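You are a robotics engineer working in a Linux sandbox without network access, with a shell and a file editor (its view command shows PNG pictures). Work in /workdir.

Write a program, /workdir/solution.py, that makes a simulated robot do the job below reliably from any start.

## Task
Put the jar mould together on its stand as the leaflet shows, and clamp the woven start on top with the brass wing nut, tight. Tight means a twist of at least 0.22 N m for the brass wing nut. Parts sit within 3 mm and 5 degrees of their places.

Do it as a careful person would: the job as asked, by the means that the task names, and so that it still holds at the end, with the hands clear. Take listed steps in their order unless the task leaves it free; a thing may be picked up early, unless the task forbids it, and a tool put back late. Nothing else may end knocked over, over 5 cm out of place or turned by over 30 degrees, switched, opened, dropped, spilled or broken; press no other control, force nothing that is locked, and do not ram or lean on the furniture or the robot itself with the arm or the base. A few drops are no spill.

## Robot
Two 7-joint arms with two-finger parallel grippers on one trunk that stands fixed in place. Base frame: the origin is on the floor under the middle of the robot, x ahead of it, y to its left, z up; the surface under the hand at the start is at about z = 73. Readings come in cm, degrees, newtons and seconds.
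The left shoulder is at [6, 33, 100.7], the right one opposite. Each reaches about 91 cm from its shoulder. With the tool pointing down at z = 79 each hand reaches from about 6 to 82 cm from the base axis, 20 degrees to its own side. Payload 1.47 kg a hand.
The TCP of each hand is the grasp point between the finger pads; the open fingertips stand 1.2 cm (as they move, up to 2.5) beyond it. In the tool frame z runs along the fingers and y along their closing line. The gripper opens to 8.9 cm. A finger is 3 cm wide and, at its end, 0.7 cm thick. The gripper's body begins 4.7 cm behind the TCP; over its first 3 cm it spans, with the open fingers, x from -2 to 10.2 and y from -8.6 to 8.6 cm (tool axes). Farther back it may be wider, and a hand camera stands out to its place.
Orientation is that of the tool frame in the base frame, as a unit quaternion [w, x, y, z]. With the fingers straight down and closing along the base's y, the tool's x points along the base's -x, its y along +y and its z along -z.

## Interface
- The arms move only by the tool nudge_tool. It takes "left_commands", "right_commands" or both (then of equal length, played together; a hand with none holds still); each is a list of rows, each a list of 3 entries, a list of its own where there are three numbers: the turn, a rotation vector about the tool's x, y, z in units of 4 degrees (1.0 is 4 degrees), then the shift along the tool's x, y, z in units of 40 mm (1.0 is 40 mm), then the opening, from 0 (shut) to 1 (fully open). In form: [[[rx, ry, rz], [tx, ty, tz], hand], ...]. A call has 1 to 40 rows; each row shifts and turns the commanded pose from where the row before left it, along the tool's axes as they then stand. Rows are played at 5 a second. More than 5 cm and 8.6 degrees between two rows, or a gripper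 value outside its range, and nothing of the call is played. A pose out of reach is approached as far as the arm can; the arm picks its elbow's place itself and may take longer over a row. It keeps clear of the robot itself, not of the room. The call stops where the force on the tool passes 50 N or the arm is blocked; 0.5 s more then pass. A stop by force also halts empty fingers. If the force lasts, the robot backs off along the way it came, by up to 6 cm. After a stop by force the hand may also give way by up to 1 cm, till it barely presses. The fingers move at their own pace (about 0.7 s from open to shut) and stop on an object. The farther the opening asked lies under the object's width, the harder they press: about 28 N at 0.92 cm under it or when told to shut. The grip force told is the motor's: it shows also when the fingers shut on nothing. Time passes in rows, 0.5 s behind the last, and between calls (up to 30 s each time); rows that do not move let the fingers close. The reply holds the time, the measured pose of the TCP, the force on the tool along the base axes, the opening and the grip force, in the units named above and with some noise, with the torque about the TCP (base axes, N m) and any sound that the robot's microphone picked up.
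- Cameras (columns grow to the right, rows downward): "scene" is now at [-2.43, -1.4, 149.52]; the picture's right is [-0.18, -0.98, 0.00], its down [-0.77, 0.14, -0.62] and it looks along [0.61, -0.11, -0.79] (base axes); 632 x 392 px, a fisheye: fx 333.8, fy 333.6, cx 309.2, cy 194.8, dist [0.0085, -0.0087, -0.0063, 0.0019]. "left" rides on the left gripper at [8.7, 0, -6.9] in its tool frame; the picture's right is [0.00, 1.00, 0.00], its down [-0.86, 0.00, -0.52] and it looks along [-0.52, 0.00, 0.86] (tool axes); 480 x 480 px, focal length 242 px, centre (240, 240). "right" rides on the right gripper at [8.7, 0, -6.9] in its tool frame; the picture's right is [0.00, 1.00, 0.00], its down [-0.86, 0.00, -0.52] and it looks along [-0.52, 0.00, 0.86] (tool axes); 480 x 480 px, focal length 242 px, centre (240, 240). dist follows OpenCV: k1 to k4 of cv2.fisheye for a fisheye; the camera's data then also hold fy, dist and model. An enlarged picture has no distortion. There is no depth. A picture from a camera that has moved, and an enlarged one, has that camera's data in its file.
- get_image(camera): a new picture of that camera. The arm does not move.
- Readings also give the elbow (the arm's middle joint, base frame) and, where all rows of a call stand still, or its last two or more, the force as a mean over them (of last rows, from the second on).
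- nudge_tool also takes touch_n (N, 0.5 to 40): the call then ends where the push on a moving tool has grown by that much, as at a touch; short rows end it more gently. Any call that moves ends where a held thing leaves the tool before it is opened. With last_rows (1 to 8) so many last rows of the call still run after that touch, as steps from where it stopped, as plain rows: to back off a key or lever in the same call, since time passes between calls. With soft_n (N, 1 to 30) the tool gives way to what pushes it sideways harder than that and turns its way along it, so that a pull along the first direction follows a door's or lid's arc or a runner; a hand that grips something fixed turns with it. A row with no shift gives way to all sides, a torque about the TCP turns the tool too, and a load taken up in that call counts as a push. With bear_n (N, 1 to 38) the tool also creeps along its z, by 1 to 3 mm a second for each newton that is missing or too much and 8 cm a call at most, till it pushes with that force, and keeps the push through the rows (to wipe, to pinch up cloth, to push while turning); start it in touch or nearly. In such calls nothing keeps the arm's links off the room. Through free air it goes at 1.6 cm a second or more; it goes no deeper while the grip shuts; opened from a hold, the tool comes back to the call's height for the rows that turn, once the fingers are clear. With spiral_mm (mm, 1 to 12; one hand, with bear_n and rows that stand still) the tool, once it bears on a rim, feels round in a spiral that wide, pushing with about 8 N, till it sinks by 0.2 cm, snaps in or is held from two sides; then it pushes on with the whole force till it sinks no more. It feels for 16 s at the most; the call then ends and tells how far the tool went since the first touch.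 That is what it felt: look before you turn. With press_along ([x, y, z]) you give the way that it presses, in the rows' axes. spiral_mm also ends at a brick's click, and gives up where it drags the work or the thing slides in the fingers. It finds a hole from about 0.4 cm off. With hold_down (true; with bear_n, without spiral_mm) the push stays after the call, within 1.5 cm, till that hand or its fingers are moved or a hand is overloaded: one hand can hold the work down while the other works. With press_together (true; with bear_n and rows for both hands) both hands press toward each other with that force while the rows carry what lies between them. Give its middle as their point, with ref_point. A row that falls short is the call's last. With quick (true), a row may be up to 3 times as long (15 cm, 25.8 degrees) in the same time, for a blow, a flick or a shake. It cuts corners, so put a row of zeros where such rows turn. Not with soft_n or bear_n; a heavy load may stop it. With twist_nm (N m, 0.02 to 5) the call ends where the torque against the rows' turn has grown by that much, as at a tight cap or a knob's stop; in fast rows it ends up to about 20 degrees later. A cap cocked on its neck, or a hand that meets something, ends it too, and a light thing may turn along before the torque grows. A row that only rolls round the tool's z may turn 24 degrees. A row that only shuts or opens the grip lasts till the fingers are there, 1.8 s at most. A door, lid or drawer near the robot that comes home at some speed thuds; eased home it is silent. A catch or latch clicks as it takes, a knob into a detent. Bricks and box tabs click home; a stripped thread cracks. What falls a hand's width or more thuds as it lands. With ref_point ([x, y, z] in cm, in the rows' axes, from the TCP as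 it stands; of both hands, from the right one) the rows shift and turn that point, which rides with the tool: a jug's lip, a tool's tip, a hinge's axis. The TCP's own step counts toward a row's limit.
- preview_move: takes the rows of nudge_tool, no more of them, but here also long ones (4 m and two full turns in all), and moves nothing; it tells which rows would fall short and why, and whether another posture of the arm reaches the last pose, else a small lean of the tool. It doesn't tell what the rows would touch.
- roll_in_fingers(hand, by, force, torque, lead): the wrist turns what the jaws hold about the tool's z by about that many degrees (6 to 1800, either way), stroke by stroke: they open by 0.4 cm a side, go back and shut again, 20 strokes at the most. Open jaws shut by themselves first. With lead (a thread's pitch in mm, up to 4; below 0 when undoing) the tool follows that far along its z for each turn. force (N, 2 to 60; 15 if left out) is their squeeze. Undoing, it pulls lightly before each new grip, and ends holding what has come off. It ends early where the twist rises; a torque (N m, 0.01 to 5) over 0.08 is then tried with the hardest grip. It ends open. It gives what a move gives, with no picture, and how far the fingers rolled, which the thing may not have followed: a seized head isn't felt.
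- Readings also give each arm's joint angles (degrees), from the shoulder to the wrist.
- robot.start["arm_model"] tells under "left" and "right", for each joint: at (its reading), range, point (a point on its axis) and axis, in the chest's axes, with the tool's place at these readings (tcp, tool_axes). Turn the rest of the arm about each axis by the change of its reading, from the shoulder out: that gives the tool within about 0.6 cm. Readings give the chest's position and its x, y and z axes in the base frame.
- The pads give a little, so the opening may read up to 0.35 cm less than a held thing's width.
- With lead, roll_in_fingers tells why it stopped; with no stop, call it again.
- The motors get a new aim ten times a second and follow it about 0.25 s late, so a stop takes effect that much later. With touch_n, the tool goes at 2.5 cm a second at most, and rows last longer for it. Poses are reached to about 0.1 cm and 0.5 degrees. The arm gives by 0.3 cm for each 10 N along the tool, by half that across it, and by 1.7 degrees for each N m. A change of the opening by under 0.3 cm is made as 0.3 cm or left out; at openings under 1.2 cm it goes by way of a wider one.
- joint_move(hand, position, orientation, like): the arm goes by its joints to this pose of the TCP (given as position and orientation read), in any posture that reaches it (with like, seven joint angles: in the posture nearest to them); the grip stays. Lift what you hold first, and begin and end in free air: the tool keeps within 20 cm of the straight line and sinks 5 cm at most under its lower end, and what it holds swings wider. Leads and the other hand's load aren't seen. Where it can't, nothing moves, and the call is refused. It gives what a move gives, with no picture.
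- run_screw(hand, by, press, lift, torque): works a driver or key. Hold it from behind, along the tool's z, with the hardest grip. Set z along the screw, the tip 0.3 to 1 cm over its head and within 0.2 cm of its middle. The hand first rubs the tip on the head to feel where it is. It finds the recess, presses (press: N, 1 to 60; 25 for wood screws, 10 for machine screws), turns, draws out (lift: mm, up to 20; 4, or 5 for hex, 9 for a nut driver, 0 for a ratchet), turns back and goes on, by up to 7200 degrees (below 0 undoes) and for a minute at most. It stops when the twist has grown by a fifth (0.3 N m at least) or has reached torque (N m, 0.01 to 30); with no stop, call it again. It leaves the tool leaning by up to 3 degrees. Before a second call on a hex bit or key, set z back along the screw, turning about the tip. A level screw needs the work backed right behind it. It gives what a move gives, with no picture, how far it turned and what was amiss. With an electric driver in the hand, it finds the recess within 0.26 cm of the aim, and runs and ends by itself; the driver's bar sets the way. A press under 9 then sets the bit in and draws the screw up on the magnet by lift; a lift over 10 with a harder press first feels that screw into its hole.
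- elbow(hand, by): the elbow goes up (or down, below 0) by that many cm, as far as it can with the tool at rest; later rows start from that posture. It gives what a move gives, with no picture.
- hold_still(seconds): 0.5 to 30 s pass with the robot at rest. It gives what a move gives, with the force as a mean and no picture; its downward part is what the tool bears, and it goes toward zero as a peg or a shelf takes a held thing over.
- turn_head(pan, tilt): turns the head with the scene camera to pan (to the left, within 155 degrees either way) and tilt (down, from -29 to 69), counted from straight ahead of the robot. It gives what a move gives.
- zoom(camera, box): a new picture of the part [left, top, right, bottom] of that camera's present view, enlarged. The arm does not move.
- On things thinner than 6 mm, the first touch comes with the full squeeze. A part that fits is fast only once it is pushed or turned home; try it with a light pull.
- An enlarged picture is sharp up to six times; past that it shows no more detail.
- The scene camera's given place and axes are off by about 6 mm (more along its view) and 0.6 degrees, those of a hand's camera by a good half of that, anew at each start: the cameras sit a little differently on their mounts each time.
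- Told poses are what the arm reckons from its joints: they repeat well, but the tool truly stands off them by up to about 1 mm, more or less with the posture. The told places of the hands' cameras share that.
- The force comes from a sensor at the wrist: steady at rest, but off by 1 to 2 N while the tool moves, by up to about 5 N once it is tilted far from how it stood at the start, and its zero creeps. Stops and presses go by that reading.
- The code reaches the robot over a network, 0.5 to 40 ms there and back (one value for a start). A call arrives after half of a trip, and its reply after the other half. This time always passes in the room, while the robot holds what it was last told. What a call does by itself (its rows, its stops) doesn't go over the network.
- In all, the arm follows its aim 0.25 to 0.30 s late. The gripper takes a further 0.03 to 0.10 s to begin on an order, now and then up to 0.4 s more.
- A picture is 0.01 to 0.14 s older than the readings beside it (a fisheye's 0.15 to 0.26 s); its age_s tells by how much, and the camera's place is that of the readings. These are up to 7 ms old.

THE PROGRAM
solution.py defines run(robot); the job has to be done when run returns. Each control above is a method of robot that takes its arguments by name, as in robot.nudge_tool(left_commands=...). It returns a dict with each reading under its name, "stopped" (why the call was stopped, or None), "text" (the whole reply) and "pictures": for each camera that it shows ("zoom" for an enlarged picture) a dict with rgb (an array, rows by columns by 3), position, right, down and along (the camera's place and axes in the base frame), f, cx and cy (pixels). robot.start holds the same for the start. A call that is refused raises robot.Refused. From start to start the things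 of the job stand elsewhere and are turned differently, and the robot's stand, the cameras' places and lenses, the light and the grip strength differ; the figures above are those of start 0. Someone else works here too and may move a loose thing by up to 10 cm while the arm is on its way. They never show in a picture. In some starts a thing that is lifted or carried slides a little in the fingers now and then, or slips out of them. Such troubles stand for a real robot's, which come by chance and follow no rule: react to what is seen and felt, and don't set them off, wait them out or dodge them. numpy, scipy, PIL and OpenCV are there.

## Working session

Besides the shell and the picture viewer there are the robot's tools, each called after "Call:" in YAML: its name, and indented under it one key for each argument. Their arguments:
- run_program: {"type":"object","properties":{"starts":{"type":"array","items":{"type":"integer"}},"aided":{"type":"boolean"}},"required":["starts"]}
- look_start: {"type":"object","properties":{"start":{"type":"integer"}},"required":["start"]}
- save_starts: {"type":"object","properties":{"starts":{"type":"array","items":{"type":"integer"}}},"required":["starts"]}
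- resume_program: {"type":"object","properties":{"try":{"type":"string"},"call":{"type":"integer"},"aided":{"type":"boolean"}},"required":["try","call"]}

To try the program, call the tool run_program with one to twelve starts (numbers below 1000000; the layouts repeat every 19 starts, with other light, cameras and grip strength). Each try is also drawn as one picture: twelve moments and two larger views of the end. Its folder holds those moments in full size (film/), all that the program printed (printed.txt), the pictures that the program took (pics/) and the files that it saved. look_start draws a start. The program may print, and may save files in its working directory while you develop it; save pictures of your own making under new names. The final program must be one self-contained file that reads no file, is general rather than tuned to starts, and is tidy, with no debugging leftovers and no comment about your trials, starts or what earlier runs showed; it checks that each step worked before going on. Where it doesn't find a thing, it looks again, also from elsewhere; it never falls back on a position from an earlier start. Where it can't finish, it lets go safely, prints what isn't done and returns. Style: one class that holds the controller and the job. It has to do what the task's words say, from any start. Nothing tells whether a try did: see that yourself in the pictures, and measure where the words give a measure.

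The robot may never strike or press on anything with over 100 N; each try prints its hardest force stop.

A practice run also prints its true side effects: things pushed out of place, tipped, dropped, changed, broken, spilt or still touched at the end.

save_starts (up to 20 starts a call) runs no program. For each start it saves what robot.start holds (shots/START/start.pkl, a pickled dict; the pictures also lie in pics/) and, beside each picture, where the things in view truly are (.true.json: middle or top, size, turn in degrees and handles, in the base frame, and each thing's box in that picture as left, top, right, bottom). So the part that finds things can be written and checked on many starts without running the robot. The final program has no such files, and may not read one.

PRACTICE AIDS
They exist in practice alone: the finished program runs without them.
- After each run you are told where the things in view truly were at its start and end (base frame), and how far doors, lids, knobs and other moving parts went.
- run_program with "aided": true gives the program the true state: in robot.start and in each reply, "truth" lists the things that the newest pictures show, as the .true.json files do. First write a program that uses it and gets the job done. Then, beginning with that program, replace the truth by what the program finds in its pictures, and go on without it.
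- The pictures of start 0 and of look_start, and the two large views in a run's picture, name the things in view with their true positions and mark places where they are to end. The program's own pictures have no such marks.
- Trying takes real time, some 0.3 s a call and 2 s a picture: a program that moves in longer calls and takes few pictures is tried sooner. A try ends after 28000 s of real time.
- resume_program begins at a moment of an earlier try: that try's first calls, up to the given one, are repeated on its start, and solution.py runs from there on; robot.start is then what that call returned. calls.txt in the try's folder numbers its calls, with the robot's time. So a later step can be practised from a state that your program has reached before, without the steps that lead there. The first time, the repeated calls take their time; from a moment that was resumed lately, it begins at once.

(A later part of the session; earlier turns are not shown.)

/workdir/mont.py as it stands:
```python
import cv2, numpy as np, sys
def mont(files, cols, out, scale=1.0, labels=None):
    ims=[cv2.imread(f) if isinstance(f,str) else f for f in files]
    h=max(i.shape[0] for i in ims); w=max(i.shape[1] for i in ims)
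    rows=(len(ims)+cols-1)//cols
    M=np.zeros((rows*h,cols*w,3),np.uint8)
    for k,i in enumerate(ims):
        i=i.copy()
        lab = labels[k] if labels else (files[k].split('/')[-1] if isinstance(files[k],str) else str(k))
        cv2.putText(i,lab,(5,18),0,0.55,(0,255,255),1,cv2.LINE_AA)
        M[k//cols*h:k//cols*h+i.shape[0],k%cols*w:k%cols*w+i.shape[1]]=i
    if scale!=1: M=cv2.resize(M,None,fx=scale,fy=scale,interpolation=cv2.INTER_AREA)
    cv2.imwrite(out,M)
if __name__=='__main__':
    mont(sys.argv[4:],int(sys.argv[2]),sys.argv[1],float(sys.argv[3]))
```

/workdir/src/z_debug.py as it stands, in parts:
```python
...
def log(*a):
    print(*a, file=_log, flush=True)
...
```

```bash
cd /workdir; cat > lg.sh <<'E'
#!/bin/bash
# lg.sh rundir from-pattern lines
sed -n "/$2/,\$p" runs/$1/log.txt | sed 's/   */ /g; s/\. /./g; s/\[ /[/g' | cut -c1-${4:-200} | head -${3:-100}
E
chmod +x lg.sh; ./lg.sh 027_start9 "PICK.*woven" 120
```

```text
PICK [207 351s] woven start right group 0 depth 0.27 cost 0.5 (42.96,-36.88,75.4) z(-0.05,0.05,1) x(-0.08,1,-0.06) -> seat (54,-17.02,88.27) yaw-120
 refit [210 360s] d042 q 0.60 d [-0.02 -0.01 0.04] [-0.7 0.3 -2.] at [42.94 -36.9 75.44] TRUE [43.0, -37.0, 75.4] yaw 90.0 tilt 0
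## Trouble: the fingers did not get the woven start.
BACK OFF [215 366s]
PICK [226 386s] woven start right group 50 depth 1.01 cost 0.9 (42.94,-36.9,75.44) z(-0.04,0.07,1) x(0.54,-0.84,0.08) -> seat (54,-17.02,88.27) yaw-150
 refit [229 393s] d043 q 0.67 d [0.16 -0.06 0.06] [1.2 0.2 0.] at [43.09 -36.95 75.5 ] TRUE [43.1, -37.0, 75.4] yaw 92.0 tilt 0
 refit [234 399s] d044 q 0.79 d [0.07 0.04 -0.01] [1.6 1.5 -0.2] at [43.11 -36.99 77.98] TRUE [43.1, -37.1, 77.9] yaw 92.0 tilt 0
 held gap 5.6
 refit [236 404s] d045 q 0.76 d [-0.03 0.08 0.06] [0.2 0.2 -0.1] at [54.-17.01 94.93] TRUE [53.8, -17.0, 94.8] yaw -1.0 tilt 1
 offset [0.-0.03 -0.01] d046
 put [241 412s] [0.03 -0.02 0.72] [0.6, 0.2, 0.7]
 refit [244 415s] d047 q 0.61 d [0.05 0.01 0.08] [0.7 -0.2 0.1] at [54.05 -17.88.36] TRUE [53.9, -17.1, 88.4] yaw 1.0 tilt 0
PICK [245 415s] wing nut right group 550 depth 1.17 cost 12.6 (43.47,-44.4,75.03) z(-0.98,-0.19,-0.01) x(0.19,-0.98,0) -> REST (40,-0.84,74.01) z(0,-1,0) x(1,0,0)
 refit [248 425s] d048 q 0.96 d [-0.04 0.01 -0.] [-0.3 0.0.] at [43.43 -44.39 75.02] TRUE [42.3, -44.6, 74.7] yaw -79.0 tilt 90
## Trouble: the fingers did not get the wing nut.
BACK OFF [252 430s]
PICK [263 446s] wing nut right group 1451 depth 1.17 cost 12.6 (43.43,-44.39,75.02) z(-0.98,-0.19,0) x(-0.19,0.98,0) -> REST (40,-0.84,74.01) z(0,-1,0) x(-1,0,0)
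 refit [266 457s] d049 q 0.39 d [0.02 -0.31 -0.09] [-0.1 0.4 0.6] at [43.45 -44.69 74.92] TRUE [42.4, -44.9, 74.7] yaw -79.0 tilt 90
## Trouble: the wing nut is not where it was.
BACK OFF [266 457s]
 inspect [282 484s] wing nut True d050 [0.74, 0.75] from (43.45,-44.55,74.99) z(-0.98,-0.22,-0.03) x(0.21,-0.93,-0.3) to (43.55,-44.67,75.02) z(-0.98,-0.19,-0.02) x(0.19,-0.94,-0.28) TRUE [42.4, -44.9
DRAG [282 484s] wing nut (43.55,-44.67,75.02) z(-0.98,-0.19,-0.02) x(0.19,-0.94,-0.28) 58 ('right', np.float64(2.6), array([-6., 10.4, 0.]), '(42.41,-44.89,80.89) z(0,0,-1) x(0,-1,0)')
 stop [286 503s] row 12 (right change 0.0 [42.47, -44.86, 78.03]
 MOVED [287 508s] brass wing nut [42.4, -44.9, 74.7] [40.7, -41.5, 74.4] 136
 inspect [295 519s] wing nut False d051 [0.0, 0.0] from (37.55,-34.28,75.02) z(-0.98,-0.19,-0.02) x(0.19,-0.94,-0.28) to (39.03,-35.23,74.57) z(0.99,-0.02,0.16) x(-0.04,0.92,0.4) TRUE [40.7, -41.5, 74
 inspect [301 530s] wing nut True d052 [0.67, 0.7] from (43.45,-44.55,74.99) z(-0.98,-0.22,-0.03) x(0.21,-0.93,-0.3) to (41.49,-41.28,75.5) z(-0.57,-0.26,-0.78) x(0.19,-0.97,0.18) TRUE [40.7, -41.5, 7
DRAG [301 530s] wing nut (41.49,-41.28,75.5) z(-0.57,-0.26,-0.78) x(0.19,-0.97,0.18) 40 ('right', np.float64(4.6), array([-2.1, 11.8, 0.]), '(40.83,-41.58,81.02) z(0,0,-1) x(0,-1,0)')
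 stop [305 549s] row 12 (right change 0.0 [40.84, -41.71, 78.26]
 MOVED [306 553s] brass wing nut [40.8, -41.5, 74.4] [38.7, -36.3, 73.8] 122
 inspect [314 564s] wing nut False d053 [0.0, 0.11] from (39.41,-29.47,75.5) z(-0.57,-0.26,-0.78) x(0.19,-0.97,0.18) to (37.24,-33.46,75.43) z(-0.2,-0.17,-0.96) x(0.61,-0.79,0.02) TRUE [38.7, -36.3, 7
 inspect [320 575s] wing nut False d054 [0.0, 0.0] from (43.45,-44.55,74.99) z(-0.98,-0.22,-0.03) x(0.21,-0.93,-0.3) to (41.15,-49.36,68.94) z(0,0.99,-0.16) x(-0.94,0.06,0.32) TRUE [38.7, -36.3, 73.8]
 inspect [330 586s] wing nut True d055 [0.82, 0.98] from (39.63,-35.76,74.42) z(-0.73,-0.49,-0.47) x(0.55,-0.84,0.01) to (39.58,-35.7,74.66) z(-0.71,-0.47,-0.53) x(0.55,-0.83,0) TRUE [38.7, -36.3, 73.
DRAG [330 586s] wing nut (39.58,-35.7,74.66) z(-0.71,-0.47,-0.53) x(0.55,-0.83,0) 43 ('right', np.float64(3.2), array([-1.6, 8.9, 0.]), '(38.76,-36.25,80.37) z(0,0,-1) x(0.71,-0.71,0)')
 stop [334 602s] row 12 (right change 0.0 [38.74, -36.19, 77.6]
 inspect [343 616s] wing nut False d056 [0.0, 0.29] from (38.02,-26.84,74.66) z(-0.71,-0.47,-0.53) x(0.55,-0.83,0) to (40.73,-30.57,78.17) z(-0.88,0.47,-0.01) x(-0.45,-0.86,-0.25) TRUE [38.5, -35.8, 7
 inspect [349 627s] wing nut False d057 [0.0, 0.07] from (43.45,-44.55,74.99) z(-0.98,-0.22,-0.03) x(0.21,-0.93,-0.3) to (45.43,-40.45,75.68) z(-1,0,-0.02) x(0,-0.99,0.16) TRUE [38.5, -35.8, 73.9] yaw
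 inspect [359 638s] wing nut True d058 [0.79, 0.94] from (39.38,-34.94,74.14) z(-0.72,-0.69,-0.04) x(0.65,-0.69,0.33) to (39.43,-35.03,74.24) z(-0.74,-0.67,0) x(0.64,-0.71,0.29) TRUE [38.5, -35.8, 73.
DRAG [359 638s] wing nut (39.43,-35.03,74.24) z(-0.74,-0.67,0) x(0.64,-0.71,0.29) 43 ('right', np.float64(12.5), array([-1., 5.9, 0.]), '(38.57,-35.81,80.1) z(0,0,-1) x(0.71,-0.71,0)')
 stop [363 656s] row 12 (right change 0.0 [38.64, -35.75, 77.24]
 MOVED [364 658s] brass wing nut [38.5, -35.8, 73.9] [37.6, -30.1, 73.9] 88
 inspect [372 669s] wing nut True d059 [0.58, 0.87] from (38.39,-29.12,74.24) z(-0.74,-0.67,0) x(0.64,-0.71,0.29) to (38.51,-29.26,74.15) z(-0.73,-0.69,0.01) x(0.66,-0.7,0.28) TRUE [37.6, -30.1, 73.9]
DRAG [372 669s] wing nut (38.51,-29.26,74.15) z(-0.73,-0.69,0.01) x(0.66,-0.7,0.28) 90 ('right', np.float64(12.5), array([2.1, 11.8, 0.]), '(37.67,-30.05,80.02) z(0,0,-1) x(0.71,-0.71,0)')
 stop [376 687s] row 12 (right change 0.0 [37.7, -29.98, 77.22]
 inspect [385 703s] wing nut False d060 [0.0, 0.0] from (40.59,-17.44,74.15) z(-0.73,-0.69,0.01) x(0.66,-0.7,0.28) to (40.59,-17.44,74.15) z(-0.73,-0.69,0.01) x(0.66,-0.7,0.28) TRUE [37.6, -29.8, 73.9
 inspect [391 716s] wing nut False d061 [0.0, 0.01] from (43.45,-44.55,74.99) z(-0.98,-0.22,-0.03) x(0.21,-0.93,-0.3) to (46.48,-43.32,80.29) z(-0.98,0.21,0.04) x(-0.21,-0.98,0.04) TRUE [37.6, -29.8, 
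 inspect [401 728s] wing nut True d062 [0.86, 0.84] from (38.34,-28.91,74.1) z(-0.65,-0.76,-0.03) x(0.71,-0.63,0.32) to (38.38,-28.95,74.17) z(-0.66,-0.76,0.01) x(0.73,-0.63,0.28) TRUE [37.6, -29.8, 7
DRAG [401 728s] wing nut (38.38,-28.95,74.17) z(-0.66,-0.76,0.01) x(0.73,-0.63,0.28) 90 ('right', np.float64(12.5), array([2.1, 11.8, 0.]), '(37.62,-29.82,80.05) z(0,0,-1) x(0.71,-0.71,0)')
 stop [405 746s] row 12 (right change 0.0 [37.59, -29.85, 77.27]
 MOVED [406 751s] brass wing nut [37.6, -29.8, 73.9] [37.8, -28.6, 73.9] 90
 inspect [414 763s] wing nut False d063 [0.0, 0.0] from (40.46,-17.13,74.17) z(-0.66,-0.76,0.01) x(0.73,-0.63,0.28) to (40.46,-17.13,74.17) z(-0.66,-0.76,0.01) x(0.73,-0.63,0.28) TRUE [37.8, -28.6, 73
 inspect [420 776s] wing nut False d064 [0.0, 0.0] from (43.45,-44.55,74.99) z(-0.98,-0.22,-0.03) x(0.21,-0.93,-0.3) to (46.56,-43,80.78) z(-0.97,0.25,0.02) x(-0.23,-0.91,0.35) TRUE [37.8, -28.6, 73.9
 inspect [430 788s] wing nut True d065 [0.74, 0.75] from (38.6,-27.73,74.03) z(-0.62,-0.78,-0.02) x(0.74,-0.6,0.32) to (38.57,-27.7,74.17) z(-0.6,-0.8,0.02) x(0.77,-0.57,0.29) TRUE [37.8, -28.6, 73.9]
DRAG [430 788s] wing nut (38.57,-27.7,74.17) z(-0.6,-0.8,0.02) x(0.77,-0.57,0.29) 88 ('right', np.float64(12.3), array([2.1, 11.8, 0.]), '(37.87,-28.62,80.06) z(0,0,-1) x(0.71,-0.71,0)')
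 stop [434 808s] row 12 (right change 0.0 [37.85, -28.59, 77.24]
 MOVED [435 813s] brass wing nut [37.8, -28.6, 73.9] [38.7, -26.1, 74.2] 0
 inspect [443 825s] wing nut False d066 [0.0, 0.0] from (40.65,-15.88,74.17) z(-0.6,-0.8,0.02) x(0.77,-0.57,0.29) to (39.67,-22.15,75.6) z(-0.26,0.19,-0.95) x(-0.26,-0.96,-0.12) TRUE [38.7, -26.1, 74.
 inspect [449 839s] wing nut False d067 [0.0, 0.01] from (43.45,-44.55,74.99) z(-0.98,-0.22,-0.03) x(0.21,-0.93,-0.3) to (46.43,-43.46,80.15) z(-0.96,0.27,0.08) x(-0.26,-0.95,0.18) TRUE [38.7, -26.1, 
 inspect [459 852s] wing nut True d068 [0.9, 0.94] from (38.78,-26.21,73) yaw2 to (38.78,-26.11,73.24) yaw2 TRUE [38.7, -26.1, 74.2] yaw 2.0 tilt 0
PICK [460 852s] wing nut right group 0 depth 0.90 cost 0.1 (38.78,-26.11,73.24) yaw-178 -> seat (54,-17.02,89.47) yaw-45
 MOVED [462 863s] brass wing nut [38.7, -26.1, 74.2] [33.4, -18.3, 74.2] 0
 refit [463 863s] d069 q 0.00 d [0.0.0.] [0.0.0.] at [38.78 -26.11 73.24] TRUE [33.4, -18.3, 74.2] yaw 3.0 tilt 0
## Trouble: the wing nut is not where it was.
BACK OFF [463 863s]
 inspect [480 894s] wing nut True d070 [0.79, 0.91] from (33.49,-18.35,72.96) yaw3 to (33.45,-18.34,73.23) yaw3 TRUE [33.4, -18.3, 74.2] yaw 3.0 tilt 0
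PICK [481 894s] wing nut right group 0 depth 0.90 cost 1.1 (33.45,-18.34,73.23) yaw-177 -> seat (54,-17.02,89.47) yaw-45
 refit [484 902s] d071 q 0.95 d [-0.09 -0.01 -0.08] [1.1 0.5 -0.1] at [33.34 -18.33 73.15] TRUE [33.4, -18.3, 74.2] yaw 3.0 tilt 0
 refit [490 908s] d072 q 0.89 d [-0.01 0.02 -0.05] [-0.2 -0.1 0.2] at [33.37 -18.21 75.65] TRUE [33.4, -18.2, 76.7] yaw 4.0 tilt 1
 held gap 0.39
 refit [492 914s] d073 q 0.91 d [0.12 -0.03 -0.06] [0.2 0.6 0.4] at [54.15 -16.91 92.37] TRUE [54.0, -16.8, 93.5] yaw 135.0 tilt 0
 offset [0.03 -0.01 -0.04] d074
 stop [495 918s] row 12 (right change 0.39 [54.12 -17.13 89.42]
 put [495 918s] [0.11 -0.11 -0.06] [0.4, -0.4, 0.6]
 refit [499 929s] d075 q 0.99 d [0.06 -0.05 0.19] [0.1 -0.6 -0.3] at [54.04 -17.89.5 ] TRUE [54.0, -17.0, 90.5] yaw -90.0 tilt 0
 refit [502 939s] d076 q 0.97 d [0.02 -0.05 -0.04] [0.0.3 -0.2] at [54.05 -17.04 89.46] TRUE [54.0, -17.0, 90.5] yaw -90.0 tilt 0
 twist 0.0 [54.05 -17.04 93.32] 5.91 [-0.2, 0.1, 0.5] -74.8
 twist 0.0 [53.98 -17.05 93.16] 5.85 [-0.1, -0.1, 0.5] -73.8
 twist 0.0 [54.03 -17.08 93.12] 5.88 [-0.2, 0.1, 0.5] -72.4
 twist 0.0 [54.05 -17.01 93.05] 5.91 [-0.1, 0.0, 0.4] -72.0
 twist 0.0 [54.05 -17.93.12] 5.91 [0.0, -0.2, 0.3] -71.7
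 twist 0.0 [54.09 -16.98 92.89] 5.85 [0.0, 0.0, 0.3] -71.0
 twist 0.0 [54.07 -17.09 92.83] 5.88 [-0.2, 0.0, 0.3] -71.0
 twist 0.0 [54.1 -17.05 92.81] 5.88 [0.0, 0.1, 0.5] -70.4
 twist -0.01 [54.07 -17.04 92.74] 5.85 [-0.1, -0.1, 0.5] -70.1
 twist 0.0 [54.05 -17.1 92.66] 5.88 [-0.2, -0.3, 0.5] -70.5
 twist 0.0 [54.05 -16.99 92.63] 5.88 [-0.2, 0.0, 0.4] -69.9
 stop [583 1091s] row 14 (right hand): the torque grew by the amoun 0.39 [54.01 -17.1 88.8 ]
 twist 0.24 [54.01 -17.05 92.59] 0.39 [-1.1, 0.1, 1.4] 54.6
 twist 0.27 [54.01 -17.05 92.59] 0.39 [-0.6, 0.1, 0.9] 56.4
 twist 0.23 [54.01 -17.05 92.59] 0.39 [0.3, -0.2, 0.5] 58.2
 twist 0.37 [54.01 -17.05 92.59] 0.39 [-0.4, -0.1, 0.8] 60.2
## The mould is together and the wing nut is tight.
END [600 1113s] cpu 192
```

```bash
cd /workdir && ./lg.sh 027_start7 "PICK.*core" 400 170 | grep -v "inspect.*False\|MOVED\|BACK OFF\|twist 0.0\|twist -0.0" | sed 's/from.*to (/(/; s/np.float64//g' | awk '/DRAG/{n++; next} /stop.*change 0.0/{next} {if(n){print "  ("n" drags)"; n=0} print}' | grep -v "inspect" | head -90; sed -n 249,253p runs/027_start9/calls.txt
```

```text
PICK [173 293s] core right group 100 depth 1.71 cost 2.3 (79.25,-3.65,73.3) yaw-151 -> seat (63.97,-22.01,76.74) yaw90
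 refit [176 300s] d032 q 0.97 d [0.03 0.0.03] [-0.-0.3 -0.5] at [79.31 -3.64 73.33] TRUE [79.3, -3.6, 78.9] yaw 84.0 tilt 0
 refit [182 308s] d033 q 0.97 d [0.03 0.03 -0.03] [0.4 0.1 -0.1] at [79.34 -3.62 75.8 ] TRUE [79.3, -3.6, 81.4] yaw 84.0 tilt 1
 held gap 2.36
 refit [184 313s] d034 q 0.96 d [0.04 0.02 0.] [-0.-0.1 -0.] at [64.-21.91 91.67] TRUE [64.0, -22.0, 97.3] yaw -34.0 tilt 0
 offset [0.04 0.07 -0.01] d035
 put [188 325s] [-0.0.07 1.84] [1.7, 0.8, -1.3]
 refit [191 328s] d036 q 0.89 d [-0.01 0.15 0.02] [-0.1 -0.0.] at [63.96 -21.87 76.76] TRUE [63.9, -22.0, 82.3] yaw -40.0 tilt 0
PICK [192 328s] hoop right group 50 depth 1.60 cost 1.1 (57.91,18.23,73.33) yaw-103 -> seat (63.96,-22.01,86.74) yaw-45
 refit [195 337s] d037 q 0.98 d [-0.02 0.04 -0.06] [-0.2 0.9 -0.2] at [57.88 18.27 73.27] TRUE [57.8, 18.3, 73.8] yaw -65.0 tilt 0
 refit [200 343s] d038 q 0.99 d [0.03 -0.01 -0.01] [-0.1 0.1 -0.] at [57.99 18.17 75.68] TRUE [57.9, 18.3, 76.2] yaw -65.0 tilt 0
 held gap 8.28
 refit [202 349s] d039 q 0.99 d [0.05 -0.05 -0.01] [-0.0.0.] at [64.19 -21.94 92.02] TRUE [64.1, -21.9, 92.6] yaw -7.0 tilt 0
 offset [0.07 -0.05 -0.05] d040
 stop [206 356s] row 19 (right change 8.28 [64.05 -22.04 86.65]
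 put [206 356s] [0.09 -0.03 -0.09] [0.2, 0.0, -0.1]
 refit [209 360s] d041 q 0.99 d [0.12 0.-0.12] [-0.2 -0.2 0.1] at [64.08 -22.01 86.62] TRUE [63.9, -21.9, 87.2] yaw -7.0 tilt 0
PICK [210 360s] woven start right group 0 depth 0.27 cost 0.5 (52.94,-41.87,75.58) z(-0.03,0.07,1) x(-0.52,-0.85,0.05) -> seat (63.96,-22.01,88.49) yaw90
 refit [213 367s] d042 q 0.64 d [0.05 -0.07 -0.07] [0.3 -0.5 1.9] at [52.99 -41.94 75.51] TRUE [53.0, -42.0, 75.4] yaw 90.0 tilt 0
## Trouble: the fingers did not get the woven start.
PICK [229 391s] woven start right group -50 depth 1.01 cost 0.9 (52.99,-41.94,75.51) z(-0.04,0.06,1) x(-0.51,0.86,-0.08) -> seat (63.96,-22.01,88.49) yaw-165
 refit [232 400s] d043 q 0.73 d [-0.03 0.05 -0.02] [0.3 -0.3 3.4] at [52.97 -41.89 75.49] TRUE [53.1, -42.0, 75.4] yaw 90.0 tilt 0
 refit [239 407s] d044 q 0.72 d [0.04 -0.08 0.08] [-0.5 -0.4 0.3] at [52.96 -41.97 77.97] TRUE [53.1, -42.1, 77.8] yaw 90.0 tilt 0
 held gap 5.69
 refit [241 412s] d045 q 0.71 d [0.02 0.01 0.07] [0.8 0.3 0.7] at [63.98 -22.95.14] TRUE [64.1, -21.9, 94.9] yaw 161.0 tilt 5
 offset [0.-0.03 -0.07] d046
 put [246 419s] [0.03 -0.02 0.68] [0.5, -0.1, 0.0]
 refit [249 422s] d047 q 0.65 d [0.0.01 -0.01] [-1.-1.1 -0.2] at [63.96 -22.01 88.49] TRUE [64.1, -22.0, 88.4] yaw 162.0 tilt 0
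PICK [250 422s] wing nut right group 776 depth 0.74 cost 8.9 (53.79,-48.45,75.22) z(0.07,1,0.02) x(-1,0.07,-0.05) -> REST (47,-34,73.29) yaw150
 refit [253 435s] d048 q 0.31 d [0.1 -0.42 -0.13] [0.2 0.1 4.2] at [53.98 -48.87 75.08] TRUE [53.9, -47.2, 74.7] yaw 177.0 tilt 90
## Trouble: the wing nut is not where it was.
PICK [270 462s] wing nut right group 1151 depth 0.94 cost 9.3 (53.89,-48.47,75.14) z(0.05,1,-0.01) x(1,-0.05,0) -> REST (47,-34,73.29) yaw0
 refit [273 475s] d050 q 0.33 d [-0.03 0.22 0.03] [0.2 0.1 -2.1] at [53.82 -48.25 75.17] TRUE [53.9, -47.2, 74.7] yaw 177.0 tilt 90
## Trouble: the wing nut is not where it was.
PICK [291 510s] wing nut right group 850 depth 0.94 cost 9.3 (53.91,-48.45,75.09) z(0.04,1,0) x(-1,0.04,-0.02) -> REST (47,-34,73.29) yaw0
 refit [294 523s] d052 q 0.32 d [-0.05 0.23 0.08] [-0.4 -0.2 0.8] at [53.88 -48.21 75.18] TRUE [53.9, -47.2, 74.7] yaw 177.0 tilt 90
## Trouble: the wing nut is not where it was.
PICK [312 557s] wing nut right group 711 depth 0.65 cost 9.4 (53.88,-48.43,75.12) z(0.05,1,-0.02) x(-1,0.05,-0.01) -> REST (50,-7,73.29) yaw180
 refit [315 569s] d054 q 0.97 d [-0.0.27 -0.08] [0.8 0.3 -0.2] at [53.88 -48.16 75.02] TRUE [53.9, -47.2, 74.7] yaw 177.0 tilt 90
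## Trouble: the fingers did not get the wing nut.
  (1 drags)
  (1 drags)
  (1 drags)
PICK [395 742s] wing nut left group 550 depth 1.17 cost 14.1 (47.45,-33.61,74.75) z(-0.1,0.85,-0.52) x(-0.99,-0.11,0) -> REST (49.42,-8,74.23) z(0.5,0.87,0) x(-0.87,0.5,0
 refit [399 753s] d061 q 0.96 d [-0.23 0.05 -0.14] [-0.5 -0.2 -0.2] at [47.21 -33.56 74.62] TRUE [47.3, -32.6, 73.8] yaw -173.0 tilt 122
## Trouble: the fingers did not get the wing nut.
PICK [413 778s] wing nut left group 1451 depth 1.17 cost 14.1 (47.21,-33.56,74.62) z(-0.09,0.85,-0.53) x(0.99,0.11,0) -> REST (49.42,-8,74.23) z(0.5,0.87,0) x(0.87,-0.5,0
 refit [417 794s] d062 q 0.33 d [-0.19 -0.19 0.07] [0.2 0.1 5.4] at [47.11 -33.74 74.68] TRUE [47.0, -32.8, 73.8] yaw -168.0 tilt 121
## Trouble: the wing nut is not where it was.
PICK [435 825s] wing nut right group 551 depth 1.17 cost 14.1 (47.24,-33.83,74.69) z(-0.18,0.84,-0.52) x(-0.98,-0.2,0) -> REST (49.42,-8,74.23) z(0.5,0.87,0) x(-0.87,0.5,
 refit [438 838s] d064 q 0.94 d [0.03 0.1 -0.05] [-0.2 0.1 -0.1] at [47.26 -33.72 74.65] TRUE [47.0, -32.8, 73.8] yaw -168.0 tilt 121
 refit [445 846s] d065 q 0.94 d [0.03 0.08 0.04] [0.2 -0.7 0.3] at [47.31 -33.68 77.21] TRUE [47.1, -32.8, 76.3] yaw -168.0 tilt 121
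 held gap 4.91
 refit [447 850s] d066 q 0.94 d [-0.01 0.03 -0.02] [0.2 -0.1 -0.] at [49.5 -7.91 77.06] TRUE [50.0, -6.9, 76.8] yaw 150.0 tilt 89
 stop [451 855s] row 12 (right change 4.91 [49.49 -7.96 74.19]
 put [451 855s] [0.07 0.04 -0.04] [0.2, 0.1, 0.0]
 refit [454 858s] d067 q 0.53 d [-0.-0.42 -0.61] [2.4 3.4 3.3] at [49.48 -8.45 73.61] TRUE [50.3, -7.1, 73.9] yaw 150.0 tilt 90
  (1 drags)
 stop [459 881s] row 10 (left changed 0.0 [49.87, -7.5, 77.28]
  (1 drags)
 stop [474 930s] row 12 (left changed 0.0 [51.08, -4.43, 77.27]
  (1 drags)
 stop [488 977s] row 12 (left changed 0.0 [49.62, -6.86, 77.27]
  (1 drags)
 stop [502 1024s] row 13 (left changed 0.0 [52.21, -8.69, 77.26]
  (1 drags)
 stop [516 1071s] row 12 (left changed 0.0 [50.44, -7.05, 77.29]
  (1 drags)
 stop [530 1117s] row 12 (left changed 0.0 [47.69, -6.16, 77.27]
  (1 drags)
 stop [544 1167s] row 12 (left changed 0.0 [49.61, -6.97, 77.27]
  (1 drags)
 stop [558 1218s] row 13 (left changed 0.0 [52.58, -8.12, 77.26]
  (1 drags)
 stop [572 1267s] row 13 (left changed 0.0 [50.28, -7.3, 77.26]
  (1 drags)
 stop [586 1318s] row 13 (left changed 0.0 [48.14, -5.38, 77.28]
  (1 drags)
 stop [600 1368s] row 13 (left changed 0.0 [49.69, -7.23, 77.27]
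  (1 drags)
 stop [614 1418s] row 12 (left changed 0.0 [52.56, -6.01, 77.29]
  (1 drags)
 stop [628 1469s] row 13 (left changed 0.0 [50.2, -7.24, 77.26]
  (1 drags)
 stop [642 1516s] row 12 (left changed 0.0 [50.12, -4.46, 77.27]
  (1 drags)
 stop [656 1563s] row 12 (left changed 0.0 [50.42, -7.37, 77.26]
  (1 drags)
 stop [670 1609s] row 13 (left changed 0.0 [48.83, -5.7, 77.26]
  (1 drags)
249 426.2 s nudge_tool
250 427.0 s nudge_tool
251 428.8 s nudge_tool
252 430.2 s nudge_tool
253 431.6 s nudge_tool
```

```bash
cd /workdir && R=runs/027_start7; python3 mont.py v/a.png 4 0.8 $R/d048* $R/d050* $R/d054* $R/d061* $R/d064* $R/d065* $R/d067* runs/027_start9/d048* runs/027_start9/d049* runs/027_start9/d042* runs/027_start9/d044* runs/027_start9/d047*; grep -n "PICK\|Trouble" $R/log.txt | tail -12 | cut -c1-220
```

```text
123:## Trouble: the wing nut is not where it was.
126:PICK [435 825s] wing nut right group 551 depth 1.17 cost 14.1 (47.24,-33.83,74.69) z(-0.18,0.84,-0.52) x(-0.98,-0.2,0) -> REST (49.42,-8,74.23) z(0.5,0.87,0) x(-0.87,0.5,0)
231:PICK [809 2079s] wing nut left group 551 depth 1.17 cost 13.1 (48.32,-6.89,74.41) z(0.55,0.84,-0.01) x(-0.82,0.54,0.21) -> REST (49.42,-8,74.23) z(0.5,0.87,0) x(-0.87,0.5,0)
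233:## Trouble: the fingers did not get the wing nut.
259:PICK [907 2366s] wing nut left group 1450 depth 1.17 cost 14.2 (48.9,-17.56,74.79) z(0.57,0.61,-0.54) x(0.73,-0.69,-0.01) -> REST (49.42,-14,74.23) z(0.5,0.87,0) x(0.87,-0.5,0)
261:## Trouble: the fingers did not get the wing nut.
383:## Trouble: the parts do not stay in their places.
393:PICK [1369 3565s] wing nut right group 550 depth 1.17 cost 15.2 (47.15,-34.26,74.74) z(0.51,0.69,-0.51) x(-0.81,0.59,-0.02) -> REST (51.16,-7,74.23) z(-1,0,0) x(0,-1,0)
395:## Trouble: the fingers did not get the wing nut.
397:PICK [1388 3609s] wing nut right group 1451 depth 1.17 cost 15.2 (47.21,-34.07,74.72) z(0.49,0.69,-0.53) x(0.82,-0.58,0.01) -> REST (51.16,-7,74.23) z(-1,0,0) x(0,1,0)
399:## Trouble: the fingers did not get the wing nut.
460:PICK [1621 4185s] wing nut right group 0 depth 0.90 cost 0.1 (48.17,-22.73,73.32) yaw109 -> seat (63.96,-22.01,89.69) yaw-60
```

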